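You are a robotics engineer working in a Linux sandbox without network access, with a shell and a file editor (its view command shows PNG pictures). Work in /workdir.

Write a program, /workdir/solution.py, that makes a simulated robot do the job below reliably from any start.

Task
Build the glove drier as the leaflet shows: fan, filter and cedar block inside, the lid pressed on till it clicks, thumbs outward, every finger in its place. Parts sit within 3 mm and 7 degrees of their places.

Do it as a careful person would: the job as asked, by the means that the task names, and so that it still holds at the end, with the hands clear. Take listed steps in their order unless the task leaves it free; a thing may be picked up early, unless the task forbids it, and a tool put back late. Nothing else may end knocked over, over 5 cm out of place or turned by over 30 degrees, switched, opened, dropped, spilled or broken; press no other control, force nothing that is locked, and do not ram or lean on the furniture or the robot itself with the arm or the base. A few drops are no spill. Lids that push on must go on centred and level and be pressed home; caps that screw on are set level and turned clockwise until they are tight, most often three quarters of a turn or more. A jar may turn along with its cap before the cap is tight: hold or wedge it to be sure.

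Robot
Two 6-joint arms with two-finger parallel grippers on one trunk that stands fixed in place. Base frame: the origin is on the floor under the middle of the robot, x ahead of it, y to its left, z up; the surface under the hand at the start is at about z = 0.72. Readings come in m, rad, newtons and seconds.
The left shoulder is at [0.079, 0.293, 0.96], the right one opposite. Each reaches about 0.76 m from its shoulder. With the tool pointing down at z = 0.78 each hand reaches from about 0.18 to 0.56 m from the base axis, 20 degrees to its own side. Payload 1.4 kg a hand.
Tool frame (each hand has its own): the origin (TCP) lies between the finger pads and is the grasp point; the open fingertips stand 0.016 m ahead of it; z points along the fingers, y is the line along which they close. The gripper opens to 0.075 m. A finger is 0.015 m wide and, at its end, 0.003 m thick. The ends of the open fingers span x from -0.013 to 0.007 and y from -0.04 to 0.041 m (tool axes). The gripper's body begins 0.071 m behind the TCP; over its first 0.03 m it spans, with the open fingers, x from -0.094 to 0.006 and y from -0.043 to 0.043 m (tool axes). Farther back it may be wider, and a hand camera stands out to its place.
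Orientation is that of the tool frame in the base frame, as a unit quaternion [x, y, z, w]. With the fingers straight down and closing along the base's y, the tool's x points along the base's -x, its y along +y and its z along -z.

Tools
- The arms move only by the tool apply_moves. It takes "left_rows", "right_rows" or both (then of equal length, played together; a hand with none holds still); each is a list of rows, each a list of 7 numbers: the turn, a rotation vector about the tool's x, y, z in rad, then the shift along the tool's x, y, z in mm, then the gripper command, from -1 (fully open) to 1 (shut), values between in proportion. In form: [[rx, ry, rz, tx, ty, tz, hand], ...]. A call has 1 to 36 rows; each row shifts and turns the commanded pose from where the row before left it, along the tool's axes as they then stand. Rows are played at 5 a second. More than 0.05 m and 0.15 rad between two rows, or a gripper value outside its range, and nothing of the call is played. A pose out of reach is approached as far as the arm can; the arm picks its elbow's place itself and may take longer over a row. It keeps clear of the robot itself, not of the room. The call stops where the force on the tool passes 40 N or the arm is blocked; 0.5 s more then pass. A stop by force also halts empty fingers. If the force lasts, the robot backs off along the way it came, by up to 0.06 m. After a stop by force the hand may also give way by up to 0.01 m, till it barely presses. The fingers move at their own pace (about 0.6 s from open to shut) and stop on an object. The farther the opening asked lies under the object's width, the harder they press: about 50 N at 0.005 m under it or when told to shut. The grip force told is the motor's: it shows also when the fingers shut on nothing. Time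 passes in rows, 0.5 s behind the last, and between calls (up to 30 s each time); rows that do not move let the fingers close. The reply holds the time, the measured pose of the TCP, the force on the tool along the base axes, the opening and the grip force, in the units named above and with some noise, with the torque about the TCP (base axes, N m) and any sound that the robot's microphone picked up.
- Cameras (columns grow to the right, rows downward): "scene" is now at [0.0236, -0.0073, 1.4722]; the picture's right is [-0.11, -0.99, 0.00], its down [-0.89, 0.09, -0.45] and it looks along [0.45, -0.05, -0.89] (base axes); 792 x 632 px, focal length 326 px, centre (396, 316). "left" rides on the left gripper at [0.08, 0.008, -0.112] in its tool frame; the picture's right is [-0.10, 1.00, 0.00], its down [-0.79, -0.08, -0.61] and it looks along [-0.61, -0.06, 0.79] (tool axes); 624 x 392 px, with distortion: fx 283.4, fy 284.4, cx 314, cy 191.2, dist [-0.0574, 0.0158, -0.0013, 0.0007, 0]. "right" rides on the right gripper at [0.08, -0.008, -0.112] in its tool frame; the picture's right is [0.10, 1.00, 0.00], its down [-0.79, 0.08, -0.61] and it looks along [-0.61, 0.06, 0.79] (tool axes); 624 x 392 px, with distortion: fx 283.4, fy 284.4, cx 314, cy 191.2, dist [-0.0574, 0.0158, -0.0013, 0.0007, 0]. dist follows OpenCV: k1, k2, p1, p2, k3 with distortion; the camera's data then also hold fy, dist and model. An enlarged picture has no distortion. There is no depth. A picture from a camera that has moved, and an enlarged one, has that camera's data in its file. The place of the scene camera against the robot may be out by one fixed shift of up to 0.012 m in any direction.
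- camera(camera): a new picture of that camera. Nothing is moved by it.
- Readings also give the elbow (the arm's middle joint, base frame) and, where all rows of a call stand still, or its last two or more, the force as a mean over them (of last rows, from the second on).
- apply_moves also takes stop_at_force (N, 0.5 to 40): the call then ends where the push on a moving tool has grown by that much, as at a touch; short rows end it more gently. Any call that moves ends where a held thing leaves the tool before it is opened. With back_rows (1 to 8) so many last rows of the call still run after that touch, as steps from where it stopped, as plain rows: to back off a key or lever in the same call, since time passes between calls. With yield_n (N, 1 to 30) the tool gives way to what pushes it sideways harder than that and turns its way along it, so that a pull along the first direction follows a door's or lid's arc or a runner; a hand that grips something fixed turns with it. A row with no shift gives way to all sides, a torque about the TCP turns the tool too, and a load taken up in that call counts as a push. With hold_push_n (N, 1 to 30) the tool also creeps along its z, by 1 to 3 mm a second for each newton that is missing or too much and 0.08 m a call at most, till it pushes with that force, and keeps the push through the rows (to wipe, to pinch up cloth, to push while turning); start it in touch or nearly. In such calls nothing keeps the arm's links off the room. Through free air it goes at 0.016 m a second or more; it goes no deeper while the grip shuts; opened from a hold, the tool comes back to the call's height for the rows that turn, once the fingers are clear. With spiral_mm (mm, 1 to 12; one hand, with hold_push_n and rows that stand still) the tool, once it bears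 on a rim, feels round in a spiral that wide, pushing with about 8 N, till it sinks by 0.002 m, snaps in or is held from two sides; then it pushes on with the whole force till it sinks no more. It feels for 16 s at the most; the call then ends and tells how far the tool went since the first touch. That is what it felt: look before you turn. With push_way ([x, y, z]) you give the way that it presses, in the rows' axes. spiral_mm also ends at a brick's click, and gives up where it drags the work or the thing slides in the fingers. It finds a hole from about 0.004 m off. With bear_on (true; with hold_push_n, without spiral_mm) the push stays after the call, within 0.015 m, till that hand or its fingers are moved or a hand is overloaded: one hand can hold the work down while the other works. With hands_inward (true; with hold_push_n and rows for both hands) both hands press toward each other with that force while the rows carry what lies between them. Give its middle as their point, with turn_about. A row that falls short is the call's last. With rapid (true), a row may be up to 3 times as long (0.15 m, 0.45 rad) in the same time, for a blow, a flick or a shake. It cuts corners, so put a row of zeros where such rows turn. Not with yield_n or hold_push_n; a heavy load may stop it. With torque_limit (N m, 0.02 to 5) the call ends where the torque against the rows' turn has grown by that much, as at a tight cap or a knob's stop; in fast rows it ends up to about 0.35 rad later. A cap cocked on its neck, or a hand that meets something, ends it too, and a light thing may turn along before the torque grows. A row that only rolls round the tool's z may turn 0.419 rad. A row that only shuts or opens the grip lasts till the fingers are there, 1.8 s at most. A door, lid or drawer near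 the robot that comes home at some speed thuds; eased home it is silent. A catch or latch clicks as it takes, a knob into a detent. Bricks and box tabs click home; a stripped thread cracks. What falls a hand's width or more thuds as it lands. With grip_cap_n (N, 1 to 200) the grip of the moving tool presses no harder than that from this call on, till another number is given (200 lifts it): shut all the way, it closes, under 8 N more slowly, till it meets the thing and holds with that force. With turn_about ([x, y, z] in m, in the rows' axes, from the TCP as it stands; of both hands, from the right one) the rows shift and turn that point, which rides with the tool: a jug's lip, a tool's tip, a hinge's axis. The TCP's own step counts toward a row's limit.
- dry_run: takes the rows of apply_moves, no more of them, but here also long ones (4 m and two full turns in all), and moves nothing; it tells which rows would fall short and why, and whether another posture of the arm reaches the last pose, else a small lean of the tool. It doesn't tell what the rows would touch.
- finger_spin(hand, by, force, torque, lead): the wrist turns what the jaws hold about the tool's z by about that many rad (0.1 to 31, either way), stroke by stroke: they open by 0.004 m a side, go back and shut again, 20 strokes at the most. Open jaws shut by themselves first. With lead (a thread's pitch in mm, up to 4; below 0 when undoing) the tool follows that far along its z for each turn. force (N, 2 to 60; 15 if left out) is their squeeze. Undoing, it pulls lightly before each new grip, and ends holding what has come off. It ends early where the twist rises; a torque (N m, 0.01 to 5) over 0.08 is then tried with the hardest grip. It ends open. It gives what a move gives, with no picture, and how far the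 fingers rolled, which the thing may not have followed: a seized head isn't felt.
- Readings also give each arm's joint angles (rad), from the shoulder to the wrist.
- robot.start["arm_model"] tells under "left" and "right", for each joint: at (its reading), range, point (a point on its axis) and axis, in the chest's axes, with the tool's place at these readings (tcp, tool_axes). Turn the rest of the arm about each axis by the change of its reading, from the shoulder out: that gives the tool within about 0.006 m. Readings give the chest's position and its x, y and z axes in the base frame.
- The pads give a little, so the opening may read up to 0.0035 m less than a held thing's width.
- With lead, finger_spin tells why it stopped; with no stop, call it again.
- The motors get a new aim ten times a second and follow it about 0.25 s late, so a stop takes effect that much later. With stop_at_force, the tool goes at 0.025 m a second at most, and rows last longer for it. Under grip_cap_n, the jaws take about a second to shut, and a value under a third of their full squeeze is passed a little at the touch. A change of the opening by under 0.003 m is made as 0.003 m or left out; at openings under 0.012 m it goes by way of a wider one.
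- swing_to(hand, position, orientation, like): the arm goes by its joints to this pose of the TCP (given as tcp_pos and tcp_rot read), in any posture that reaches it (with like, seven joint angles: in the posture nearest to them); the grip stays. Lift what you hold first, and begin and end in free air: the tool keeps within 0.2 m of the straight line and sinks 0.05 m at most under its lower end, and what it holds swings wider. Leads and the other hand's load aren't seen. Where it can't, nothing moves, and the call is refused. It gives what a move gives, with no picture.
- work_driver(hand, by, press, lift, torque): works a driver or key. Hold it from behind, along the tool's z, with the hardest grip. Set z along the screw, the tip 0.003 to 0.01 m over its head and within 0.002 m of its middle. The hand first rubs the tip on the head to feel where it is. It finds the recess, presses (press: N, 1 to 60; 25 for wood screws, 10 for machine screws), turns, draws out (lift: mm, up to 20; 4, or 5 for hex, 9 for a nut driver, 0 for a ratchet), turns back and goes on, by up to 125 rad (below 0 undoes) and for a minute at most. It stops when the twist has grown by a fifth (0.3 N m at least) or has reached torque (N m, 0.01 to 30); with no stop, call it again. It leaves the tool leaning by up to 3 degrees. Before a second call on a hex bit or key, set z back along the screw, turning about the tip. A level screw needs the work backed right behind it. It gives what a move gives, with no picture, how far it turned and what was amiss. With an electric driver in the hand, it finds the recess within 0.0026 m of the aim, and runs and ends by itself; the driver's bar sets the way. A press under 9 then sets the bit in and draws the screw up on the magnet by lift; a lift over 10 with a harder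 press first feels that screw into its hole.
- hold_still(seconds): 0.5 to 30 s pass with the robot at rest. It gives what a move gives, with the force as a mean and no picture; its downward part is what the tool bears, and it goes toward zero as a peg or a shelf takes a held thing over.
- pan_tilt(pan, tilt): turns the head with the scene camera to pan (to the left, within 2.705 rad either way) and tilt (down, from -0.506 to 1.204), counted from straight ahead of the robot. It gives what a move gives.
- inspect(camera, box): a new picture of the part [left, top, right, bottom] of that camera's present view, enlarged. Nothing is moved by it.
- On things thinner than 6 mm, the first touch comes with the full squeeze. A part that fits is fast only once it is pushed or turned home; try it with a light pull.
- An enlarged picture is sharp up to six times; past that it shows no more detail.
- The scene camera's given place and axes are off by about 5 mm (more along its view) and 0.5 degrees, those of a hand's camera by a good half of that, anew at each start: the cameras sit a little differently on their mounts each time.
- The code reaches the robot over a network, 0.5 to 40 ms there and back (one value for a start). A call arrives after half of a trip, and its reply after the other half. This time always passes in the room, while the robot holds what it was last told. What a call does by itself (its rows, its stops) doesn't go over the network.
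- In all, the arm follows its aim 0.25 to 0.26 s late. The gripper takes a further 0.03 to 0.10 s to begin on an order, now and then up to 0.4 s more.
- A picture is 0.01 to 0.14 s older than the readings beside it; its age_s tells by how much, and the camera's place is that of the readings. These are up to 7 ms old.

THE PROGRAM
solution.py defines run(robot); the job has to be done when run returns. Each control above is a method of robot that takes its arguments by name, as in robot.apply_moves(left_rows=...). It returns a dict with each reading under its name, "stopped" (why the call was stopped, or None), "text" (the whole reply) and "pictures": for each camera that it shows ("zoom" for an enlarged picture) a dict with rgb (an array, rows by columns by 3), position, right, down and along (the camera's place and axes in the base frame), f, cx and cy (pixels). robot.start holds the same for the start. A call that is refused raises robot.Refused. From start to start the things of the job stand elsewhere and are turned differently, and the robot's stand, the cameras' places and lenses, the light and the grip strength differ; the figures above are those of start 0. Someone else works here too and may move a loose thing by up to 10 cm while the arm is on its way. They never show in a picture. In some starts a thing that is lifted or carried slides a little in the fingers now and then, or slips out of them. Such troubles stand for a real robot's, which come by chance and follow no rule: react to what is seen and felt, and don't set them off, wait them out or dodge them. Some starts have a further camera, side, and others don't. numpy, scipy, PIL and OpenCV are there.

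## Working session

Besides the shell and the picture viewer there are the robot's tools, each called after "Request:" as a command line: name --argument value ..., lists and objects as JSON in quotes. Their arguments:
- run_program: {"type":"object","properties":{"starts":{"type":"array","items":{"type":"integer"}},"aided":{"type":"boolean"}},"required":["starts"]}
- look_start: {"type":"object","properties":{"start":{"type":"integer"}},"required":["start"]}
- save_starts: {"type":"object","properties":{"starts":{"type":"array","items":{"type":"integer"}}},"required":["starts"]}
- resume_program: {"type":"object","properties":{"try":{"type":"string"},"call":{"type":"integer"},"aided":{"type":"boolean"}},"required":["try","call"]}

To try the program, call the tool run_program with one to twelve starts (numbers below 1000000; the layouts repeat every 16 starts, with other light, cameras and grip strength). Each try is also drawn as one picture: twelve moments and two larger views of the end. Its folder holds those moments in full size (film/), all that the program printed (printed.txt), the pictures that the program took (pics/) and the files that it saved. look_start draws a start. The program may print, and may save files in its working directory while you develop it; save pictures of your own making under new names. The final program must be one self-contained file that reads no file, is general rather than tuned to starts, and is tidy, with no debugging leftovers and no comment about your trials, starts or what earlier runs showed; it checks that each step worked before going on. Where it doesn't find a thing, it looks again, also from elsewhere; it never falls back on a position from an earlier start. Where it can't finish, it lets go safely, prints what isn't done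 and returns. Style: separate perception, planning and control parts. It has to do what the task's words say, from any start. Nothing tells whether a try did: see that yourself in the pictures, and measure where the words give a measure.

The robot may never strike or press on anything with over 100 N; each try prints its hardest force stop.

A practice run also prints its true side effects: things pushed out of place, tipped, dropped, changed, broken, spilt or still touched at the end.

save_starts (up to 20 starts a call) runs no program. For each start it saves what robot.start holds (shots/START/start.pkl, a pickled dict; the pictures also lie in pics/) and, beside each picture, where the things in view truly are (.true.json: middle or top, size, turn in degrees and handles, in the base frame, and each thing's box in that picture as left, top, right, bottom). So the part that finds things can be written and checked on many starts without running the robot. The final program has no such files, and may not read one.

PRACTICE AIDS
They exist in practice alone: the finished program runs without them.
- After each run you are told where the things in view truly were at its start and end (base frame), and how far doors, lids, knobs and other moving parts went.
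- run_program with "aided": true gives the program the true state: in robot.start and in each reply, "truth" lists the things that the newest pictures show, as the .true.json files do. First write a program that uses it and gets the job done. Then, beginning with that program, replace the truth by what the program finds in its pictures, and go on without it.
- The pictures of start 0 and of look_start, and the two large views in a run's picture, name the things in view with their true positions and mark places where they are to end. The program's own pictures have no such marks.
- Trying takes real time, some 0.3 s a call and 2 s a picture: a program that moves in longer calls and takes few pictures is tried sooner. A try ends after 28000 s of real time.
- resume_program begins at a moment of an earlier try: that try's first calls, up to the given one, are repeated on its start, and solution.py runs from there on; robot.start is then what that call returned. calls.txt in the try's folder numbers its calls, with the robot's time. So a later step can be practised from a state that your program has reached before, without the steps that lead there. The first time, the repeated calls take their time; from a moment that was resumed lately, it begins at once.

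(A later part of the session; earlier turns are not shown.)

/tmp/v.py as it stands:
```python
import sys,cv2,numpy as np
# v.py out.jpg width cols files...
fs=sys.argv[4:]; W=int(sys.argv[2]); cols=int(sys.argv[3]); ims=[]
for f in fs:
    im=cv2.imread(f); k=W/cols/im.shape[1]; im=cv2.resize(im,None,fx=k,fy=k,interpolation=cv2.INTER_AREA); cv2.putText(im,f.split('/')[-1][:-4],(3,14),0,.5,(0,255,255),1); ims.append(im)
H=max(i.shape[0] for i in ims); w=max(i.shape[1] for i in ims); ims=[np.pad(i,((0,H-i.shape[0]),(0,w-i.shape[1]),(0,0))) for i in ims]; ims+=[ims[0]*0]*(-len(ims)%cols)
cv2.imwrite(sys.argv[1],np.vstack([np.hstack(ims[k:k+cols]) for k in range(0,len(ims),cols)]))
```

View /tmp/a.jpg

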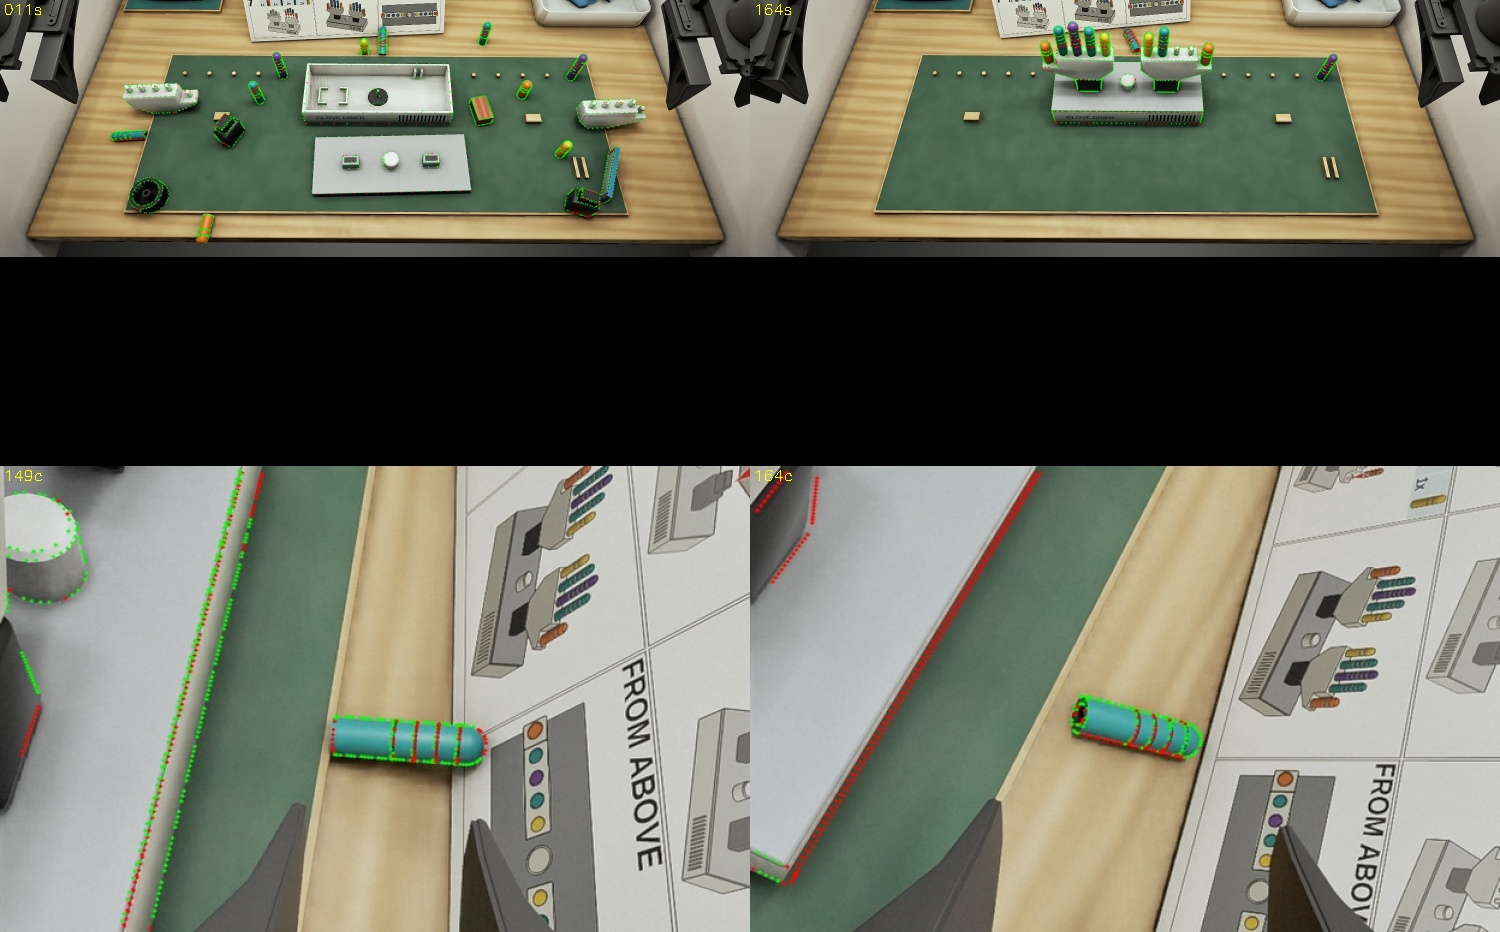

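```bash
cd /workdir; for d in runs/038_* runs/039_*; do echo "$d: $(grep -c '^==' $d/log.txt) legs; $(grep '^END' $d/log.txt | cut -c1-30)"; grep '^!!' $d/log.txt | grep -v 'is built' | cut -c4-110 | head -9 | sed 's/^/      /'; done
```

```text
runs/038_start108: 23 legs; END t=1458 real 2799 cpu 377 {
      t=293 cedar block: the cedar block isn't seen where it was
      t=301 the cedar block isn't where it was
runs/038_start109: 23 legs; END t=1745 real 3359 cpu 363 {
      t=368 filter: the filter has shifted in the fingers
      t=476 filter: the filter has shifted in the fingers
      t=585 filter: the filter has shifted in the fingers
      t=775 lid: the lid isn't seen where it was
      t=783 the lid isn't where it was
      t=1079 left palm: the left arm was stopped: stopped in row 8 (left hand): the held thing left the tool; the
runs/038_start110: 19 legs; END t=1129 real 2412 cpu 256 {
runs/038_start111: 22 legs; END t=1459 real 2886 cpu 345 {
      t=544 left palm: the left arm was stopped: stopped in row 5 (left hand): the held thing left the tool; the 
      t=1111 the thumb isn't where it was
runs/038_start113: 23 legs; END t=1382 real 2706 cpu 307 {
      t=141 the thumb isn't where it was
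      t=666 right wrist tube: the right wrist tube has shifted in the fingers
runs/038_start116: 24 legs; END t=1501 real 3030 cpu 352 {
      t=122 the palm isn't where it was
      t=557 lid: the lid isn't seen where it was
      t=565 the lid isn't where it was
runs/038_start117: 23 legs; END t=1404 real 2728 cpu 296 {
      t=416 filter: the filter has shifted in the fingers
      t=590 fan: the left arm was stopped: out of reach
runs/038_start119: 24 legs; END t=2790 real 4935 cpu 612 {
      t=1366 right ring finger: the right ring finger doesn't enter its seat
      t=1398 the medium finger isn't where it was
      t=1526 right ring finger: the right ring finger has shifted in the fingers
      t=1563 the medium finger isn't where it was
      t=1696 right ring finger: the right ring finger doesn't enter its seat
      t=1891 the medium finger isn't where it was
      t=2343 right ring finger: it can't be found
      t=2388 no closer look: no hand can look there
      t=2433 right ring finger: it can't be found
runs/038_start120: 20 legs; END t=1192 real 2590 cpu 264 {
      t=368 lid: the lid doesn't sit right
      t=1060 right index finger: the drier isn't seen where it was
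runs/038_start121: 21 legs; END t=1208 real 2418 cpu 264 {
runs/038_start122: 24 legs; END t=1617 real 3261 cpu 362 {
      t=762 right palm: the left arm was stopped: stopped in row 7 (left hand): the held thing left the tool; the
      t=861 right palm: the drier isn't seen where it was
      t=867 freeing the left hand: there is nowhere to put the palm as it is held
      t=1370 the little finger isn't where it was
runs/038_start123: 20 legs; END t=1283 real 2677 cpu 303 {
      t=1200 right middle finger: the right arm was stopped: stopped in row 20 (right hand): the held thing left 
runs/039_start119: 22 legs; END t=1394 real 2933 cpu 368 {
      t=1048 the thumb isn't where it was
      t=1190 right ring finger: the medium finger isn't seen where it was
      t=1347 right index finger: the fingers shut to 0 mm on the medium finger
      t=1354 the medium finger isn't where it was
      t=1370 right index finger: no hand can get at the medium finger
      t=1373 right index finger: no hand can get at the medium finger
      t=1377 right index finger: no hand can get at the medium finger
      t=1380 right index finger: no hand can get at the medium finger
      t=1384 right index finger: no hand can get at the medium finger
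runs/039_start124: 17 legs; END t=1120 real 2306 cpu 323 {
      t=199 the wrist tube isn't where it was
      t=238 cedar block: the thumb isn't seen where it was
      t=245 the thumb isn't where it was
      t=1087 right thumb: no hand can get at the thumb
      t=1092 right thumb: no hand can get at the thumb
      t=1095 right thumb: no hand can get at the thumb
      t=1100 right thumb: no hand can get at the thumb
      t=1104 right thumb: no hand can get at the thumb
      t=1108 right thumb: no hand can get at the thumb
runs/039_start125: 21 legs; END t=1703 real 3379 cpu 346 {
      t=365 cedar block: the cedar block doesn't enter its seat
      t=551 cedar block: the cedar block doesn't enter its seat
runs/039_start126: 20 legs; END t=1264 real 2696 cpu 291 {
      t=566 left palm: the left arm was stopped: stopped in row 11 (left hand): the held thing left the tool; the
      t=698 right palm: the drier isn't seen where it was
      t=710 the palm isn't where it was
runs/039_start127: 21 legs; END t=1560 real 3273 cpu 373 {
      t=1206 the thumb isn't where it was
runs/039_start128: 20 legs; END t=1255 real 2782 cpu 308 {
runs/039_start129: 25 legs; END t=1497 real 2998 cpu 379 {
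      t=923 left ring finger: the medium finger isn't seen where it was
      t=965 left ring finger: the medium finger isn't seen where it was
      t=1010 left ring finger: the medium finger isn't seen where it was
runs/039_start130: 21 legs; END t=1288 real 2823 cpu 325 {
      t=117 the lid isn't where it was
runs/039_start131: 28 legs; END t=2020 real 4078 cpu 415 {
      t=136 the thumb isn't where it was
      t=707 filter: the filter doesn't enter its seat
      t=905 lid: the left arm was stopped: stopped in row 12 (left hand): the held thing left the tool; the comma
      t=1716 right thumb: the right arm was stopped: stopped in row 12 (right hand): the arm was blocked; the com
runs/039_start132: 23 legs; END t=1490 real 2902 cpu 360 {
      t=152 the medium finger isn't where it was
      t=889 right palm: the palm isn't seen where it was
      t=901 the palm isn't where it was
runs/039_start133: 21 legs; END t=1321 real 2826 cpu 292 {
runs/039_start135: 26 legs; END t=1687 real 3381 cpu 424 {
      t=312 cedar block: the cedar block isn't seen where it was
      t=318 the cedar block isn't where it was
      t=1190 right thumb: there is nowhere to put the thumb as it is held
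      t=1195 freeing the left hand: there is nowhere to put the thumb as it is held
      t=1274 the thumb isn't where it was
      t=1613 right middle finger: the right arm was stopped: stopped in row 16 (right hand): the held thing left 
```

```bash
cd /workdir; sed -n '/== cedar block/,/== filter/p' runs/039_start125/log.txt | cut -c1-170 | head -90
```

```text
== cedar block t=202 cedar block@[307.1 -416.5 741.0] right z[0.0 0.5 -0.9] y[-1.0 -0.0 -0.0]  cpu 7
   [18] tool 1.7/0.5 ag 0.78 0.94/292 d 0.4/0.2  e-t[-1.3 0.4 -0.1] y-116.0 t0
   [19] tool 0.6/0.2 ag 0.87 0.86/292 d 0.4/0.4  e-t[-1.0 0.2 -0.3] y-116.0 t0
   [20] tool 1.0/0.2 ag 0.71 0.68/248 d 1.0/2.1  e-t[-1.1 -0.3 0.4] y-116.0 t0
   [21] tool 1.1/0.2 ag 0.76 0.71/248 d 1.0/1.9 p[-0.4 -1.9 19.8] r[-2.1 0.3 -0.8] e-t[-0.4 0.6 -0.1] y90.0 t3
   [22] tool 1.1/0.2 ag 0.77 0.67/248 d 0.2/0.2 p[1.3 3.0 15.8] r[-0.1 -0.7 -0.4] e-t[-1.0 -0.0 -0.1] y91.0 t1
   spiral 5 p[-0.2 -0.0 7.1] r[-0.4 0.3 -0.2] -> p[0.7 0.8 6.3] r[6.3 -1.7 1.5] [1.4, 2.4, 5.0]  
   [23] tool 1.1/0.2 ag 0.78 0.79/208 d 0.3/0.2 p[-0.2 1.9 6.7] r[6.6 -1.6 1.7] e-t[-0.7 0.3 -0.3] y93.0 t6
   [24] tool 1.0/0.3 ag 0.73 0.56/250 d 1.0/3.7 p[-1.3 0.5 18.3] r[9.7 -1.2 1.8] e-t[-0.5 -0.5 -1.8] y93.0 t6
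   [25] tool 0.7/0.2 ag 0.75 0.68/238 d 1.0/3.1 p[2.6 0.8 16.2] r[-2.4 0.0 -0.6] e-t[-0.6 0.2 -0.8] y91.0 t3
   spiral 5 p[-0.0 0.6 7.3] r[-0.1 -0.2 -0.1] -> p[-1.7 7.9 7.4] r[1.2 -0.4 -0.3] [-3.1, -1.3, 4.1]  
   [26] tool 2.9/0.3 ag 0.72 0.66/248 d 0.6/0.5 p[-4.3 8.9 7.8] r[0.9 0.1 -0.2] e-t[-0.5 -0.3 -0.1] y91.0 t0
   [27] tool 0.6/0.0 ag 0.76 0.70/248 d 0.6/0.9 p[-4.9 8.8 21.6] r[0.5 1.1 0.2] e-t[-0.7 -0.2 -0.3] y91.0 t0
   [28] tool 1.1/0.2 ag 0.76 0.65/248 d 0.1/0.3 p[3.6 2.0 15.6] r[0.8 -1.0 -0.3] e-t[-0.7 -0.2 -0.3] y91.0 t2
   spiral 5 p[-0.5 -0.4 7.4] r[0.2 0.1 -0.1] -> p[1.0 0.3 8.5] r[5.1 -2.0 1.3] [-1.5, 0.2, 3.7]  
   [29] tool 0.3/0.1 ag 0.76 0.74/216 d 0.3/0.6 p[0.3 0.2 8.7] r[5.0 -2.0 1.9] e-t[-1.1 0.2 -0.3] y93.0 t5
   [30] tool 1.3/0.2 ag 0.75 0.70/248 d 0.7/0.7 p[-0.8 -0.7 20.4] r[4.9 -2.5 1.8] e-t[-0.1 0.3 -0.5] y93.0 t5
   [31] tool 1.3/0.2 ag 0.77 0.67/248 d 0.4/0.2 p[3.9 1.2 16.8] r[0.9 -0.1 -0.4] e-t[-1.0 -0.0 -0.0] y90.0 t0
   spiral 5 p[-0.1 -0.3 6.5] r[0.4 0.7 0.3] -> p[2.1 1.0 3.9] r[8.2 -0.8 -0.3] [2.5, 4.8, 4.9]  
   [32] tool 1.9/0.2 ag 0.77 0.75/200 d 0.4/0.6 p[0.3 2.3 4.3] r[8.1 -0.5 0.4] e-t[-0.7 0.6 -0.7] y91.0 t8
   [33] tool 1.2/0.2 ag 0.76 0.58/250 d 1.2/4.6 p[-1.0 1.1 19.2] r[12.4 -0.6 0.5] e-t[-0.5 -0.2 -1.9] y91.0 t7
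!! t=365 cedar block: the cedar block doesn't enter its seat
   [34] tool 0.5/0.2 ag 0.75 0.56/254 d 2.2/5.9 p[-0.2 2.4 45.6] r[18.4 -0.7 0.5] e-t[-0.7 -0.1 -3.8] y91.0 t8
   [35] tool 1.2/0.2 ag 0.81 0.72/246 d 4.5/6.7 p[0.4 -0.2 24.5] r[7.1 -0.4 0.7] e-t[-0.0 -0.1 0.4] y-30.0 t11
   [36] tool 0.7/0.3 ag 0.73 0.64/246 d 2.2/3.8 p[-0.8 2.2 20.6] r[3.9 0.1 -0.6] e-t[-0.6 -0.1 0.5] y59.0 t4
   [37] tool 0.5/0.0 ag 0.80 0.94/292 d 0.9/0.4  e-t[-0.4 0.9 -0.0] y60.0 t0
== cedar block t=410 cedar block@[357.6 -378.1 741.0] right z[-0.4 0.0 -0.9] y[-0.0 -1.0 -0.0]  cpu 1
   [38] tool 0.6/0.2 ag 0.87 0.94/320 d 0.6/0.3  e-t[-0.4 0.3 -0.2] y60.0 t0
   [39] tool 0.7/0.1 ag 0.85 0.93/320 d 0.4/0.2  e-t[-0.0 0.2 -0.3] y60.0 t0
   [40] tool 0.5/0.1 ag 0.74 0.62/290 d 1.0/4.2  e-t[-0.9 0.1 0.2] y60.0 t0
   [41] tool 1.3/0.1 ag 0.75 0.81/282 d 1.0/5.9 p[-0.7 -0.5 19.5] r[-0.1 5.9 0.2] e-t[0.6 0.9 -1.4] y90.0 t4
   [42] tool 0.7/0.1 ag 0.72 0.78/284 d 0.3/0.3 p[0.9 1.6 12.4] r[0.3 -0.0 -0.1] e-t[0.3 0.7 -0.6] y89.0 t2
   spiral 5 p[0.3 -0.2 6.8] r[-0.1 0.3 -0.2] -> p[1.2 -0.2 8.6] r[2.2 -1.7 -0.3] [-2.4, -2.2, 3.7]  
   [43] tool 1.0/0.1 ag 0.68 0.68/282 d 0.0/0.2 p[0.7 1.0 9.0] r[2.1 -1.5 -0.3] e-t[0.5 0.2 -1.0] y89.0 t4
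   [44] tool 0.6/0.0 ag 0.77 0.88/278 d 0.5/0.5 p[-1.8 -1.2 19.7] r[1.8 -0.9 0.3] e-t[0.5 0.4 -0.3] y89.0 t4
   [45] tool 0.4/0.1 ag 0.73 0.77/282 d 0.1/0.3 p[1.8 1.2 14.8] r[0.6 -0.4 -0.4] e-t[0.2 0.4 -0.3] y89.0 t3
   spiral 5 p[-0.3 -0.9 7.2] r[0.0 0.2 -0.3] -> p[0.7 -1.2 8.8] r[1.7 -1.6 -0.2] [-0.9, -0.9, 5.7]  
   [46] tool 1.1/0.2 ag 0.69 0.68/284 d 0.4/0.4 p[0.5 0.3 8.8] r[1.7 -2.0 -0.3] e-t[0.6 0.7 -1.3] y89.0 t4
   [47] tool 0.7/0.1 ag 0.77 0.88/278 d 0.5/0.6 p[-1.4 -1.7 21.1] r[1.4 -1.3 0.2] e-t[0.1 0.4 -1.0] y89.0 t4
   [48] tool 0.5/0.0 ag 0.74 0.78/282 d 0.4/0.3 p[3.4 3.2 16.6] r[0.6 -0.6 -0.3] e-t[-0.1 0.4 -0.5] y89.0 t3
   spiral 5 p[-0.5 -0.4 7.1] r[-0.3 0.4 -0.3] -> p[0.3 0.0 8.4] r[1.4 -1.1 -0.0] [-4.1, -2.9, 5.1]  
   [49] tool 0.5/0.1 ag 0.69 0.72/284 d 0.2/0.9 p[0.1 0.7 8.6] r[1.5 -2.0 -0.2] e-t[0.2 0.1 -0.6] y90.0 t4
   [50] tool 0.6/0.1 ag 0.80 0.87/284 d 0.9/1.3 p[-0.3 0.8 26.2] r[1.3 -0.9 0.0] e-t[-0.6 -0.1 0.0] y90.0 t4
   [51] tool 0.4/0.1 ag 0.75 0.80/292 d 0.4/0.3 p[2.5 3.3 16.1] r[0.8 -0.7 -0.1] e-t[0.3 0.5 -1.1] y90.0 t3
   spiral 5 p[0.7 1.2 7.5] r[0.1 -0.2 -0.1] -> p[0.8 2.5 6.8] r[2.9 -1.6 0.2] [0.4, 0.3, 5.4]  
   [52] tool 0.8/0.1 ag 0.72 0.80/242 d 0.1/0.3 p[1.3 2.3 7.2] r[3.1 -1.4 0.1] e-t[-0.0 0.9 -1.1] y90.0 t5
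   [53] tool 1.1/0.1 ag 0.77 0.87/284 d 0.4/0.4 p[0.0 1.2 20.2] r[2.8 -0.9 0.5] e-t[0.2 0.1 -0.1] y90.0 t4
!! t=551 cedar block: the cedar block doesn't enter its seat
   [54] tool 1.5/0.1 ag 0.77 0.78/278 d 1.1/0.3 p[1.5 2.0 46.9] r[2.7 -0.5 0.2] e-t[0.7 -0.1 -3.4] y90.0 t4
   [55] tool 1.1/0.2 ag 0.75 0.71/298 d 2.1/1.9 p[-0.5 -1.6 21.7] r[-0.6 -1.8 -0.1] e-t[-0.8 -0.0 0.7] y150.0 t3
   [56] tool 0.6/0.0 ag 0.77 0.79/320 d 0.6/0.5  e-t[-0.1 0.6 0.1] y150.0 t0
== cedar block t=586 cedar block@[357.9 -380.4 741.1] right z[0.0 -0.4 -0.9] y[1.0 0.0 0.0]  cpu 1
   [57] tool 0.5/0.2 ag 0.83 0.93/292 d 0.7/0.3  e-t[-0.7 0.4 -0.0] y150.0 t0
   [58] tool 0.3/0.1 ag 0.81 0.93/292 d 0.2/0.2  e-t[-0.6 0.2 -0.1] y150.0 t0
   [59] tool 0.6/0.2 ag 0.83 0.71/250 d 1.0/2.7  e-t[-0.9 -0.1 0.9] y150.0 t0
   [60] tool 1.2/0.2 ag 0.76 0.62/248 d 2.5/2.5 p[1.4 -2.3 24.0] r[-1.8 -1.6 -0.2] e-t[-0.5 -1.2 0.8] y-91.0 t3
   [61] tool 1.4/0.1 ag 0.78 0.70/250 d 0.7/0.4 p[0.2 3.3 12.3] r[0.1 -0.3 -0.1] e-t[-1.4 -0.7 -0.8] y-90.0 t1
   spiral 5 p[-1.4 -0.7 7.8] r[-0.5 0.2 -0.0] -> p[-0.6 0.5 8.3] r[3.3 -1.1 0.2] [1.6, 3.5, 6.4]  
   [62] tool 0.6/0.1 ag 0.76 0.74/250 d 0.2/0.4 p[-1.1 0.4 8.4] r[3.0 -0.9 -0.2] e-t[-0.9 -0.2 -0.7] y-90.0 t2
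   [63] tool 0.7/0.1 ag 0.78 0.72/250 d 0.8/0.5 p[-1.1 0.7 21.6] r[3.2 -0.7 -0.6] e-t[-0.7 0.4 -0.4] y-90.0 t2
   [64] tool 1.1/0.2 ag 0.79 0.74/236 d 0.2/0.4 p[2.3 0.7 12.9] r[1.1 -0.3 -0.7] e-t[-1.2 -0.4 -1.1] y-90.0 t0
   spiral 5 p[0.4 -0.9 6.1] r[0.4 -0.1 -0.1] -> p[0.5 -1.5 7.7] r[3.1 -0.8 1.2] [-2.8, -1.7, 4.8]  
   [65] tool 1.0/0.1 ag 0.78 0.81/236 d 0.3/0.6 p[-0.3 -1.1 8.0] r[2.8 -0.7 1.5] e-t[-1.0 -0.7 -0.9] y-88.0 t2
   [66] tool 0.4/0.1 ag 0.77 0.70/250 d 0.5/0.1 p[-1.0 -1.8 23.1] r[2.7 -0.7 1.7] e-t[-0.4 0.0 -0.8] y-88.0 t1
   [67] tool 1.0/0.2 ag 0.79 0.74/250 d 0.3/0.1 p[3.2 1.1 15.8] r[0.5 -0.2 -0.3] e-t[-1.3 -0.0 -0.1] y-90.0 t1
   spiral 5 p[-0.3 -0.8 6.5] r[0.0 0.8 -0.2] -> p[0.2 0.1 0.1] r[0.1 0.8 -0.1] [0.1, -0.9, 2.3]  
   [68] tool 0.3/0.1 ag 0.78 0.85/198 d 0.3/0.4 p[0.4 -0.0 0.0] r[0.5 0.7 -0.3] e-t[-0.9 -0.0 -0.9] y-89.0 t1
   push 5 p[1.5 0.7 1.1] r[0.2 -0.1 -0.2] -> p[0.6 0.3 -0.3] r[0.2 0.0 -0.1] [1.8, 0.2, 6.1]  
   [69] tool 0.9/0.1 ag 0.81 0.89/242 d 0.4/0.6  e-t[-0.9 -0.5 -0.2] y-89.0 t0
   seated [0.3 -0.2 0.6]
== filter t=701 filter@[411.6 -433.7 744.0] right z[0.0 0.0 -1.0] y[-0.0 -1.0 -0.0]  cpu 0
```

```bash
cd /workdir; grep -n -A22 "== left ring finger" runs/039_start129/log.txt | cut -c1-170 | head -40; for s in 038_start111:1111 039_start119:1048 039_start127:1206; do echo $s; grep -B6 -A5 "t=${s#*:} " runs/${s%:*}/log.txt | cut -c1-170; done
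```

```text
154:== left ring finger t=915 medium finger@[216.3 175.4 761.0] left z[-0.3 0.0 -1.0] y[0.0 1.0 0.0]  cpu 2
155-   [111] tool 0.8/0.3 ag 0.64 0.48/320 d 0.6/0.1  e-t[-0.5 0.9 -0.1] y180.0 t0
156-   [112] tool 0.4/0.1 ag 0.57 0.39/320 d 0.6/0.1  e-t[-0.2 0.4 -0.1] y180.0 t0
157-!! t=923 left ring finger: the medium finger isn't seen where it was
158-   [113] tool 1.1/0.2 ag 0.82
159-  closer [216.5 175.9 760.9] medium finger -> medium finger? 0.59 [217.1 175.9 761.0] tilt 0 e-t[0.1 0.9 0.0] y180.0 t0
160-   [114] tool 0.5/0.5 ag 0.71
161-  closer [217.1 175.9 761.0] medium finger -> medium finger 0.64 [216.9 175.8 761.0] tilt 0 e-t[-0.1 0.8 0.0] y180.0 t0
162:== left ring finger t=959 medium finger@[216.9 175.8 761.0] left z[-0.4 0.0 -0.9] y[0.0 1.0 0.0]  cpu 5
163-   [115] tool 1.2/0.1 ag 0.55 0.31/292 d 0.9/0.2  e-t[-1.1 1.0 -0.1] y180.0 t0
164-!! t=965 left ring finger: the medium finger isn't seen where it was
165-   [116] tool 1.0/0.2 ag 0.83
166-  closer [216.9 175.8 761.0] medium finger -> medium finger? 0.59 [216.7 176.0 761.0] tilt 0 e-t[-0.3 1.0 0.0] y180.0 t0
167-   [117] tool 0.7/0.4 ag 0.71
168-  closer [216.7 176.0 761.0] medium finger -> medium finger 0.62 [216.6 176.1 761.0] tilt 0 e-t[-0.4 1.1 0.0] y180.0 t0
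169:== left ring finger t=998 medium finger@[216.6 176.1 761.0] left z[-0.3 0.0 -1.0] y[0.0 1.0 0.0]  cpu 6
170-   [118] tool 0.5/0.3 ag 0.60 0.39/320 d 0.8/0.2  e-t[-1.3 1.0 -0.1] y180.0 t0
171-!! t=1010 left ring finger: the medium finger isn't seen where it was
172-   [119] tool 0.6/0.2 ag 0.82
173-  closer [216.6 176.1 761.0] medium finger -> medium finger? 0.59 [217.0 176.0 761.0] tilt 0 e-t[0.0 1.0 0.0] y180.0 t0
174-   [120] tool 0.3/0.4 ag 0.72
175-  closer [217.0 176.0 761.0] medium finger -> medium finger 0.63 [216.7 176.0 761.0] tilt 0 e-t[-0.3 1.0 0.0] y180.0 t0
176:== left ring finger t=1042 medium finger@[216.7 176.0 761.0] left z[-0.5 0.0 -0.9] y[0.0 1.0 0.0]  cpu 5
177-   [121] tool 1.3/0.1 ag 0.63 0.46/268 d 1.3/0.2  e-t[-1.4 0.4 -0.1] y180.0 t0
178-   [122] tool 0.6/0.1 ag 0.59 0.49/268 d 0.6/0.1  e-t[-1.2 1.0 -0.2] y180.0 t0
179-   [123] tool 0.4/0.1 ag 0.51 0.31/194 d 0.4/0.1  e-t[-0.8 0.9 0.2] y180.0 t0
180-   [124] tool 0.7/0.3 ag 0.75 0.83/210 d 0.8/0.7 p[-1.5 -0.9 30.9] r[-0.5 0.4 -0.6] e-t[-0.5 2.0 -0.9] y-134.0 t1
181-   [125] tool 0.6/0.1 ag 0.78 0.83/208 d 0.4/0.4 p[0.1 0.7 22.7] r[0.0 0.5 -0.0] e-t[-1.0 2.4 -1.0] y-133.0 t0
182-   spiral 2 p[1.0 -0.5 16.1] r[0.1 0.6 -0.3] -> p[-0.6 -7.3 16.5] r[-3.1 1.7 -0.8] [0.8, 1.1, 5.4]  
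183-   [126] tool 1.8/0.3 ag 0.66 0.80/210 d 0.3/0.2 p[1.6 -8.1 16.3] r[-1.7 0.4 2.8] e-t[-0.7 1.4 -0.2] y-133.0 t3
184-   [127] tool 0.2/0.1 ag 0.81 0.79/184 d 0.5/0.7 p[1.5 -5.3 29.7] r[-2.7 1.3 2.8] e-t[-0.6 2.4 -0.7] y-133.0 t3
185-   [128] tool 0.7/0.1 ag 0.78 0.80/180 d 0.2/0.1 p[0.2 -1.3 25.9] r[-0.3 -0.0 -0.2] e-t[-0.3 1.9 -1.1] y-136.0 t1
186-   [129] tool 0.3/0.1 ag 0.76 0.80/206 d 0.5/0.5 p[-1.2 0.0 8.6] r[0.9 2.2 -0.0] e-t[-0.9 1.5 -1.3] y-136.0 t2
187-   [130] tool 0.5/0.1 ag 0.81 0.95/262 d 0.2/0.2  e-t[-0.5 1.8 -0.9] y-136.0 t0
188-   seated [0.0 1.3 0.2]
189-== left index finger t=1122 medium finger@[508.3 171.3 761.0] left z[-0.4 0.0 -0.9] y[-0.0 -1.0 -0.0]  cpu 1
190-   [131] tool 1.5/0.2 ag 0.64 0.80/320 d 0.4/0.2  e-t[-1.4 0.3 0.2] y-155.0 t0
191-   [132] tool 0.3/0.0 ag 0.66 0.76/320 d 0.1/0.0  e-t[-1.4 0.4 0.3] y-155.0 t0
192-   [133] tool 0.3/0.2 ag 0.64 0.58/320 d 0.3/0.5  e-t[-1.8 0.6 0.7] y-155.0 t0
193-   [134] tool 0.9/0.1 ag 0.79 0.49/320 d 2.1/0.4 p[0.5 -0.3 30.2] r[-0.3 0.9 -0.8] e-t[0.7 1.6 -1.1] y-141.0 t0
038_start111:1111
   [126] tool 1.1/0.3 ag 0.71 0.67/320 d 1.8/0.4  e-t[-4.9 -3.2 0.8] y83.0 t90
   [127] tool 0.6/0.2 ag 0.74 0.73/320 d 0.1/0.3  e-t[-4.8 -3.0 0.8] y83.0 t90
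   [128] tool 0.7/0.2 ag 0.79 0.80/320 d 1.2/0.5  e-t[-5.1 -3.3 1.0] y87.0 t89
   [129] tool 0.8/0.2 ag 0.75 0.81/320 d 0.5/1.4 p[19.9 0.9 -1.7] r[-0.4 1.0 0.1] e-t[-4.5 -3.8 0.3] y24.0 t91
   [130] tool 0.4/0.2 ag 0.70 0.74/320 d 0.9/0.1  e-t[-3.8 -3.8 0.1] y30.0 t90
  confirms thumb False 0.33 1.0
!! t=1111 the thumb isn't where it was
  TRUE thumb tube [285.6 -44.4 738.0] rel [-182.0 -41.0 9.8] tilt 90
  over thumb 0.37 [286.2 -45.7 738.0] tilt 90
   [131] tool 0.8/0.2 ag 0.88
  closer [286.2 -45.7 738.0] thumb -> thumb? 0.42 [285.7 -45.3 738.0] tilt 90 e-t[-3.3 -4.3 0.0] y30.0 t90
   [132] tool 1.8/0.1 ag 0.74
039_start119:1048
   [127] tool 1.0/0.3 ag 0.73 0.70/320 d 0.1/0.1  e-t[0.5 12.1 0.1] y92.0 t90
   [128] tool 0.7/0.1 ag 0.69 0.69/320 d 0.1/0.1  e-t[0.6 12.1 0.1] y92.0 t90
   [129] tool 1.0/0.1 ag 0.71 0.58/268 d 0.7/3.2  e-t[-0.3 12.3 0.3] y91.0 t90
   [130] tool 2.0/0.3 ag 0.61 0.57/266 d 1.1/2.1 p[19.8 -0.7 -3.5] r[0.7 -2.0 0.1] e-t[-0.2 12.1 -1.0] y144.0 t87
   [131] tool 1.6/0.1 ag 0.69 0.70/320 d 2.3/0.9  e-t[0.3 12.1 0.1] y149.0 t90
  confirms thumb False 0.35 1.0
!! t=1048 the thumb isn't where it was
  TRUE thumb tube [289.4 31.5 738.0] rel [-182.0 20.0 9.9] tilt 90
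  over thumb 0.41 [289.8 31.8 738.0] tilt 90
   [132] tool 1.2/0.2 ag 0.89
  closer [289.8 31.8 738.0] thumb -> thumb? 0.55 [288.4 32.2 738.0] tilt 90 e-t[-0.6 12.2 0.0] y149.0 t90
   [133] tool 0.5/0.2 ag 0.65
039_start127:1206
   [133] tool 1.5/0.3 ag 0.74 0.75/320 d 1.2/0.4  e-t[4.5 4.6 0.8] y83.0 t90
   [134] tool 0.3/0.2 ag 0.73 0.73/320 d 0.1/0.2  e-t[4.6 4.6 0.8] y83.0 t90
   [135] tool 1.2/0.1 ag 0.71 0.74/320 d 1.0/0.3  e-t[4.7 4.3 1.5] y89.0 t89
   [136] tool 0.7/0.2 ag 0.78 0.80/320 d 0.8/1.6 p[20.0 0.6 -1.7] r[-0.6 1.0 0.1] e-t[5.4 4.1 1.4] y25.0 t91
   [137] tool 1.0/0.1 ag 0.68 0.74/320 d 0.9/0.1  e-t[5.4 3.8 0.1] y30.0 t90
  confirms thumb False 0.32 1.0
!! t=1206 the thumb isn't where it was
  TRUE thumb tube [295.0 -34.6 738.0] rel [-181.0 -39.0 9.7] tilt 90
  over thumb 0.36 [296.3 -35.4 738.0] tilt 90
   [138] tool 1.3/0.1 ag 0.76
  closer [296.3 -35.4 738.0] thumb ->
   [139] tool 1.0/0.3 ag 0.69
```

```bash
cd /workdir; for d in runs/038_* runs/039_*; do echo -n "$(sed -n '/== cedar block/,/== filter/p' $d/log.txt | grep -c spiral) "; done; echo; python3 dev/v.py /tmp/a.jpg 1500 2 runs/039_start129/ov/115.jpg runs/039_start129/ov/117c.jpg runs/039_start127/ov/138c.jpg runs/039_start124/ov/023c.jpg runs/038_start111/ov/131c.jpg; cat src/d_fitting.py
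```

```text
2 2 1 1 0 1 1 0 2 1 1 2 1 2 11 4 1 1 2 0 2 0 1 1 
# ======================================================================================
# Perception: fitting the models to the edges in pictures
# ======================================================================================

class View:
    """A picture without distortion and the frame of the camera that took it.

    Blur makes white seem to reach into black by `bleed` pixels.
    """

    bleed = .8

    def __init__(self, image, f, centre, frame):
        self.image, self.f, self.centre, self.frame = image, f, np.array(centre, float), frame
        self.size = np.array(image.shape[1::-1])
        self._blurred = {}

    @staticmethod
    def mount(picture):
        """The camera's pose as the robot reports it."""
        axes = np.array([picture["right"], picture["down"], picture["along"]], float).T
        return pose(Rotation.from_matrix(axes).as_matrix(), picture["position"])

    @classmethod
    def of(cls, picture, frame):
        return cls(picture["rgb"], picture["f"], (picture["cx"] - .5, picture["cy"] - .5), frame)

    def project(self, points):
        local = carry(inv(self.frame.T), points)
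        return self.f * local[..., :2] / np.maximum(local[..., 2:], 1e-3) + self.centre

    def rays(self, pixels):
        flat = (np.asarray(pixels, float) - self.centre) / self.f
        return unit(np.concatenate([flat, np.ones(flat.shape[:-1] + (1,))], -1)) @ self.frame.T[:3, :3].T

    def at_height(self, pixels, z):
        ways, origin = self.rays(pixels), self.frame.T[:3, 3]
        return origin + ways * (z - origin[2]) / ways[..., 2:]

    def shows(self, pixels, margin=3):
        return ((pixels > margin) & (pixels < self.size - 1 - margin)).all(-1)

    def box_round(self, points, margin, most_zoom):
        """A part of the picture, of the same proportions, that holds the points."""
        pixels = np.clip(self.project(points), 0, self.size)
        low, high = pixels.min(0) - margin, pixels.max(0) + margin
        size = np.round(self.size * np.clip(((high - low) / self.size).max(), 1 / most_zoom, 1))
        corner = np.round(np.clip((low + high - size) / 2, 0, self.size - size))
        return [*corner, *(corner + size)]

    def shrunk(self, k):
        w, h = self.size // k
        small = cv2.resize(self.image[:h * k, :w * k], (w, h), interpolation=cv2.INTER_AREA)
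        view = View(small, self.f / k, (self.centre + .5) / k - .5, self.frame)
        view.bleed = self.bleed / k
        return view

    def cropped(self, points, margin):
        pixels = self.project(points)
        low = np.clip(pixels.min(0) - margin, 0, self.size - 8).astype(int)
        high = np.clip(pixels.max(0) + margin, low + 8, self.size).astype(int)
        return View(self.image[low[1]:high[1], low[0]:high[0]], self.f, self.centre - low, self.frame)

    def paint(self, mask, shape, T, value=1):
        """Fill the silhouette of a shape at a pose into a mask."""
        for solid in shape.bulk:
            local = carry(inv(self.frame.T) @ T, solid.corners)
            if local[:, 2].min() < .02:
                local = cut_at_depth(local, .02)
            if len(local):
                pixels = np.clip(self.f * local[:, :2] / local[:, 2:] + self.centre, -3e4, 3e4)
                outline = cv2.convexHull(pixels.astype(np.float32))
                cv2.fillConvexPoly(mask, np.round(outline * 8).astype(np.int32), value, cv2.LINE_4, 3)
        return mask

    def colours(self, pixels, blur=.8):
        """Colours at an array (rows, columns, 2) of pixels."""
        if blur not in self._blurred:
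            self._blurred[blur] = cv2.GaussianBlur(self.image.astype(np.float32), (0, 0), blur)
        return cv2.remap(self._blurred[blur], pixels.astype(np.float32), None, cv2.INTER_LINEAR,
                         borderMode=cv2.BORDER_REPLICATE)


def cut_at_depth(points, depth):
    """Points whose hull is the part of the given points' hull that lies beyond a depth."""
    far, near = points[points[:, 2] >= depth], points[points[:, 2] < depth]
    share = (far[:, None, 2:] - depth) / (far[:, None, 2:] - near[:, 2:])
    return np.vstack([far, (far[:, None] + share * (near - far[:, None])).reshape(-1, 3)])


def shaded(colours, normals):
    """Light comes from above: faces look the darker the less they face up, and dark ones the more so."""
    side = .42 + .25 * (colours.mean(1, keepdims=True) / 228) ** 2
    return colours * (side + (1 - side) * np.maximum(normals[:, 2:], -.3))


def surest_change(inner, behind):
    """The step in colour from a body to what is behind it, in the direction that a shadow on the latter spoils least.

    Also tells where a shadow can turn the step round.
    """
    plain, alike = behind - inner, (inner * behind).sum(1) / (behind ** 2).sum(1)
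    way, fickle = unit(plain), np.ones(len(inner), bool)
    for deepest in (.6, .35):
        shadowed = behind * np.clip(alike, deepest, 1)[:, None] - inner
        clear = norm(shadowed) > 25
        way[clear], fickle[clear] = unit(shadowed[clear]), False
    return way * (plain * way).sum(1)[:, None], fickle


def cast_rays(origin, ways, scene, own=None, own_solid=None):
    """Distance, expected colour and index of the first body that each ray meets."""
    distance, colour, which = np.full(len(ways), np.inf), np.full((len(ways), 3), 170.), np.full(len(ways), -1)
    for index, body in enumerate(scene):
        T, shape = body.T, body.shape
        to_middle = carry(T, shape.centre) - origin
        near = np.flatnonzero(to_middle @ to_middle - np.maximum(ways @ to_middle, 0) ** 2 < shape.reach ** 2)
        if len(near):
            skip = np.full(len(near), -1) if own is None else np.where(own[near] == index, own_solid[near], -1)
            t, solid, normal = shape.cast((origin - T[:3, 3]) @ T[:3, :3], ways[near] @ T[:3, :3], skip)
            first = t < distance[near]
            distance[near[first]], which[near[first]] = t[first], index
            colour[near[first]] = shaded(shape.colours[solid[first]], normal[first] @ T[:3, :3].T)
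    return distance, colour, which


class Outline:
    """The edge points of some bodies that a view should show, with the change of colour across each."""

    def __init__(self, view, bodies, scene, most=260):
        self.view, self.bodies = view, bodies
        scene = list(bodies) + [b for b in scene if b not in bodies]
        origin = view.frame.T[:3, 3]
        parts = [self._edges_of(index, body, origin, 2 * most) for index, body in enumerate(bodies)]
        own, solid, local, world, outward, inner, outer, rim = (np.concatenate(c) for c in zip(*parts))
        aim = world + outward * np.where(rim, .3 * MM, 0)[:, None] - origin
        distance, behind, _ = cast_rays(origin, unit(aim), scene, own, solid)
        change, fickle = surest_change(inner, behind)
        change = np.where(rim[:, None], change, outer - inner)
        keep = np.flatnonzero((distance > norm(aim) - 1.6 * MM) & (norm(change) > 18))
        keep = np.concatenate([self._thinned(keep[own[keep] == index], most) for index in range(len(bodies))])
        self.own, self.local, self.rim, self.fickle = own[keep], local[keep], rim[keep], (fickle & rim)[keep]
        self.trust = np.where(rim & (distance < norm(aim) + 2 * MM), .25, 1.)[keep]   # shadows blur contact lines
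        self.change, self.contrast = unit(change[keep]), norm(change[keep])
        world, outward = world[keep], outward[keep]
        self.normal = unit(view.project(world + outward * .1 * MM) - view.project(world))
        along = unit(view.project(world + np.cross(unit(world - origin), outward) * .1 * MM) - view.project(world))
        self.normal = unit(self.normal - along * (self.normal * along).sum(1)[:, None])
        self.pixels_per_m = view.f / norm(world - origin)

    @staticmethod
    def _thinned(indices, most):
        return indices if len(indices) <= most else indices[np.linspace(0, len(indices) - 1, most).astype(int)]

    def _edges_of(self, index, body, origin, most):
        shape, T = body.shape, body.T
        R = T[:3, :3]
        to_eye = unit((origin - T[:3, 3]) @ R - shape.edge_points)
        facing = np.einsum("nkc,nc->nk", shape.edge_normals, to_eye) * np.where(shape.edge_bare, 1, 0)
        seen = facing > 1e-6
        sharp = (shape.edge_normals[:, 0] * shape.edge_normals[:, 1]).sum(1) < .8
        plain = shape.edge_radius < 1.6 * MM
        rim = seen[:, 0] != seen[:, 1]
        use = np.flatnonzero(rim | (seen.all(1) & sharp & plain & (facing.min(1) > .12)))
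        use = use[self.view.shows(self.view.project(carry(T, shape.edge_points[use])))]
        use = self._thinned(use, 2 * most)
        rim, front = rim[use], facing[use].argmax(1)
        near, far = shape.edge_normals[use, front], shape.edge_normals[use, 1 - front]
        outward = unit(np.cross(shape.edge_ways[use], to_eye[use]))
        outward *= np.sign((outward * (far - near * (near * far).sum(1)[:, None])).sum(1) + 1e-12)[:, None]
        buried = ~shape.edge_bare[use].all(1)
        bulge = np.where(buried[:, None], near, np.where(rim[:, None], outward, unit(near + far)))
        local = shape.edge_points[use] + bulge * shape.edge_radius[use, None]
        colour = shape.colours[shape.edge_solid[use]]
        return (np.full(len(use), index), shape.edge_solid[use], local, carry(T, local), outward @ R.T,
                shaded(colour, near @ R.T), shaded(colour, far @ R.T), rim)

    def __len__(self):
        return len(self.own)

    def world(self):
        points = np.empty_like(self.local)
        for index, body in enumerate(self.bodies):
            points[self.own == index] = carry(body.T, self.local[self.own == index])
        return points

    def response(self, pixels, span, blur):
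        """Strength of the expected colour step at whole-pixel offsets along each normal."""
        offsets = np.arange(-span - 1, span + 2)[None, :, None] * self.normal[:, None]
        along = self.normal[:, None, ::-1] * [1, -1]
        colours = sum(self.view.colours(pixels[:, None] + offsets + along * k, blur) for k in (-1.3, 0, 1.3)) / 3
        level = np.einsum("nkc,nc->nk", colours, self.change)
        steps = (level[:, 2:] - level[:, :-2]) * (.9 + blur) / self.contrast[:, None]
        return np.where(self.fickle[:, None], np.abs(steps), steps)

    def match(self, spread):
        """For each point, where along its normal the likeliest edge lies, and how clear it is."""
        pixels = self.view.project(self.world())
        span = int(np.ceil(2.2 * spread)) + 2
        strength = self.response(pixels, span, .8)
        before, here, after = strength[:, :-2], strength[:, 1:-1], strength[:, 2:]
        peak = (here >= before) & (here > after) & (here * self.contrast[:, None] > 7) & (here > .1)
        offset = np.arange(1 - span, span) + .5 * (before - after) / np.minimum(before - 2 * here + after, -1e-6)
        merit = np.where(peak, np.minimum(here, .7) * np.exp(-.5 * (offset / spread) ** 2), 0)
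        rows, best = np.arange(len(self)), merit.argmax(1)
        found = (merit[rows, best] > 0) & self.view.shows(pixels)
        offset = np.where(found, offset[rows, best], 0)
        before, after = self.view.colours(pixels + (offset + [[-2.5], [2.5]])[..., None] * self.normal).sum(-1)
        offset += self.view.bleed * (after - before) / (after + before + 1)
        clarity = np.where(found, np.minimum(here[rows, best] * self.contrast / 30, 1) * self.trust, 0)
        return (pixels * self.normal).sum(1) + offset, offset, clarity

    def agreement(self, within=1.5):
        """For each body: the share of its points that have an edge close by, and their number."""
        if not len(self):
            return [(0., 0)] * len(self.bodies)
        _, offset, clarity = self.match(within)
        good = (clarity > 0) & (np.abs(offset) < within)
        weight = np.minimum(self.contrast, 70) * self.trust
        mine = [self.own == index for index in range(len(self.bodies))]
        return [(float((good * weight)[m].sum() / max(weight[m].sum(), 1)), int(m.sum())) for m in mine]

    def support(self):
        """The weight of the points that have an edge near them and that of all, with rare directions counting more."""
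        if not len(self):
            return 0., 0.
        _, offset, clarity = self.match(2.5)
        sector = np.round(np.arctan2(*self.normal.T) / (30 * DEG)).astype(int) % 12
        weight = np.minimum(self.contrast, 70) * self.trust
        weight /= np.sqrt(np.bincount(sector, weight)[sector])
        return weight @ ((clarity > 0) * np.exp(-(offset / (1.6 + .35 * MM * self.pixels_per_m)) ** 4)), weight.sum()

    def scores(self, pixels, blur):
        """How well each of many placements (trials, points, 2) of the points lies on edges."""
        step = self.normal * max(blur, 1)
        across = self.view.colours(pixels + step, blur) - self.view.colours(pixels - step, blur)
        strength = np.einsum("tnc,nc->tn", across, self.change) / np.minimum(self.contrast, 110)
        return (np.clip(strength, -.1, .55) * self.view.shows(pixels)).mean(1)


def support(sights):
    """How much of the traced bodies' outlines is found in the pictures, and how much of them should show."""
    return np.sum([Outline(*sight, 160).support() for sight in sights], 0)


class Prior:
    """Says that a frame is free to be fitted, and how far it may be from where it is now believed to be.

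    `place` and `angle` are standard deviations, as one number or one for each of the given `axes`
    (default: the world's), about the point `pivot` of the frame.
    """

    def __init__(self, frame, place, angle, axes=None, pivot=None):
        self.frame = frame
        pivot = (np.zeros(3) if frame.shape is None else frame.shape.centre) if pivot is None else pivot
        self.handle = pose(frame.T[:3, :3].T @ (np.eye(3) if axes is None else axes), pivot)
        self.mean = frame.local @ self.handle
        self.sigma = np.maximum(np.r_[np.broadcast_to(place, 3), np.broadcast_to(angle, 3)], 1e-6)
        self.information = np.diag(self.sigma ** -2)

    @classmethod
    def from_covariance(cls, frame, covariance):
        """For a covariance in the frame's own axes, about its origin."""
        prior = cls(frame, *np.sqrt(np.diag(covariance)).reshape(2, 3), frame.T[:3, :3], np.zeros(3))
        prior.information = np.linalg.inv(covariance)
        return prior

    def offset(self):
        return twist(self.mean, self.frame.local @ self.handle)

    def step(self, x):
        self.frame.local = rigid(twisted(self.frame.local @ self.handle, x) @ inv(self.handle))


def edge_jacobian(outline, world, priors):
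    """How each edge point moves along its normal, in pixels, as the free frames move."""
    camera = outline.view.frame.T
    local = carry(inv(camera), world)
    pull = np.c_[outline.normal, -(outline.normal * local[:, :2]).sum(1) / local[:, 2]]
    pull = (pull * outline.view.f / local[:, 2:]) @ camera[:3, :3].T
    J = np.zeros((len(world), 6 * len(priors)))
    for k, prior in enumerate(priors):
        sign = np.array([float(body.hangs_from(prior.frame)) for body in outline.bodies])[outline.own]
        sign = sign - outline.view.frame.hangs_from(prior.frame)
        if sign.any():
            T = prior.frame.T @ prior.handle
            J[:, 6 * k:6 * k + 3] = pull @ T[:3, :3] * sign[:, None]
            J[:, 6 * k + 3:6 * k + 6] = np.cross(world - T[:3, 3], pull) @ T[:3, :3] * sign[:, None]
    return J


def normal_equations(outline, rows, weight):
    """Sums of products of the rows, allowing for each body to look a little swollen or shrunk."""
    rims = (outline.own == np.arange(len(outline.bodies))[:, None]) * outline.rim * weight
    swell = .3 ** 2 + (.15 * MM * np.median(outline.pixels_per_m)) ** 2
    shared = rims @ rows
    return rows.T @ (rows * weight[:, None]) - shared.T @ (shared / (rims.sum(1) + 1 / swell)[:, None])


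def fit(sights, priors, spreads=(6, 3.5, 2, 1.3), most=260):
    """Move the free frames till the models' edges lie on those of the pictures.

    Each sight is (view, bodies to trace, bodies that may hide or back them). Returns the
    covariance of the result, in the priors' coordinates.
    """
    count = 6 * len(priors)
    H = np.eye(count)
    for level, spread in enumerate(spreads):
        if level % 2 == 0 or level == len(spreads) - 1:
            outlines = [o for o in (Outline(*sight, most) for sight in sights) if len(o)]
        for _ in range(2):
            matches = [outline.match(spread) for outline in outlines]
            for _ in range(2):
                H, g = np.zeros((count, count)), np.zeros(count)
                for k, prior in enumerate(priors):
                    H[6 * k:6 * k + 6, 6 * k:6 * k + 6] = prior.information
                    g[6 * k:6 * k + 6] = -prior.information @ prior.offset()
                for outline, (goal, _, clarity) in zip(outlines, matches):
                    world = outline.world()
                    miss = goal - (outline.view.project(world) * outline.normal).sum(1)
                    crowd = np.maximum(np.bincount(outline.own)[outline.own] / 40, 1)
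                    variance = (.35 + .12 * spread) ** 2 + (.1 * MM * outline.pixels_per_m) ** 2
                    weight = clarity / (1 + (miss / (.6 * spread)) ** 2) ** 2 / crowd / variance
                    equations = normal_equations(outline, np.c_[edge_jacobian(outline, world, priors), miss], weight)
                    H += equations[:-1, :-1]
                    g += equations[:-1, -1]
                x = np.linalg.solve(H, g)
                for k, prior in enumerate(priors):
                    prior.step(x[6 * k:6 * k + 6])
    return np.linalg.inv(H)


def search(sights, prior, trials, blur=2.):
    """Try many offsets (rows of six, in the prior's coordinates) of one frame and keep the best."""
    score, points = np.zeros(len(trials)), 0
    T = prior.frame.T @ prior.handle
    turns = Rotation.from_rotvec(trials[:, 3:]).as_matrix()
    for view, bodies, scene in sights:
        outline = Outline(view, bodies, scene, max(300 // len(bodies), 40))
        if not len(outline):
            continue
        local = carry(inv(T), outline.world())
        points += len(outline)
        for first in range(0, len(trials), 1000):
            some = slice(first, first + 1000)
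            if view.frame.hangs_from(prior.frame):
                tried = (local - trials[some, None, :3]) @ turns[some]
            else:
                tried = local @ turns[some].transpose(0, 2, 1) + trials[some, None, :3]
            score[some] += outline.scores(view.project(carry(T, tried)), blur) * len(outline)
    score = score / max(points, 1) - .002 * ((trials / prior.sigma) ** 2).sum(1)
    prior.step(trials[score.argmax()])
    return score.max()


def grid(*ranges):
    """All combinations of six offsets, each given as 0 or as (reach, step)."""
    axes = [np.arange(-round(r[0] / r[1]), round(r[0] / r[1]) + 1) * r[1] if r else [0.] for r in ranges]
    return np.stack(np.meshgrid(*axes), -1).reshape(-1, 6)
```

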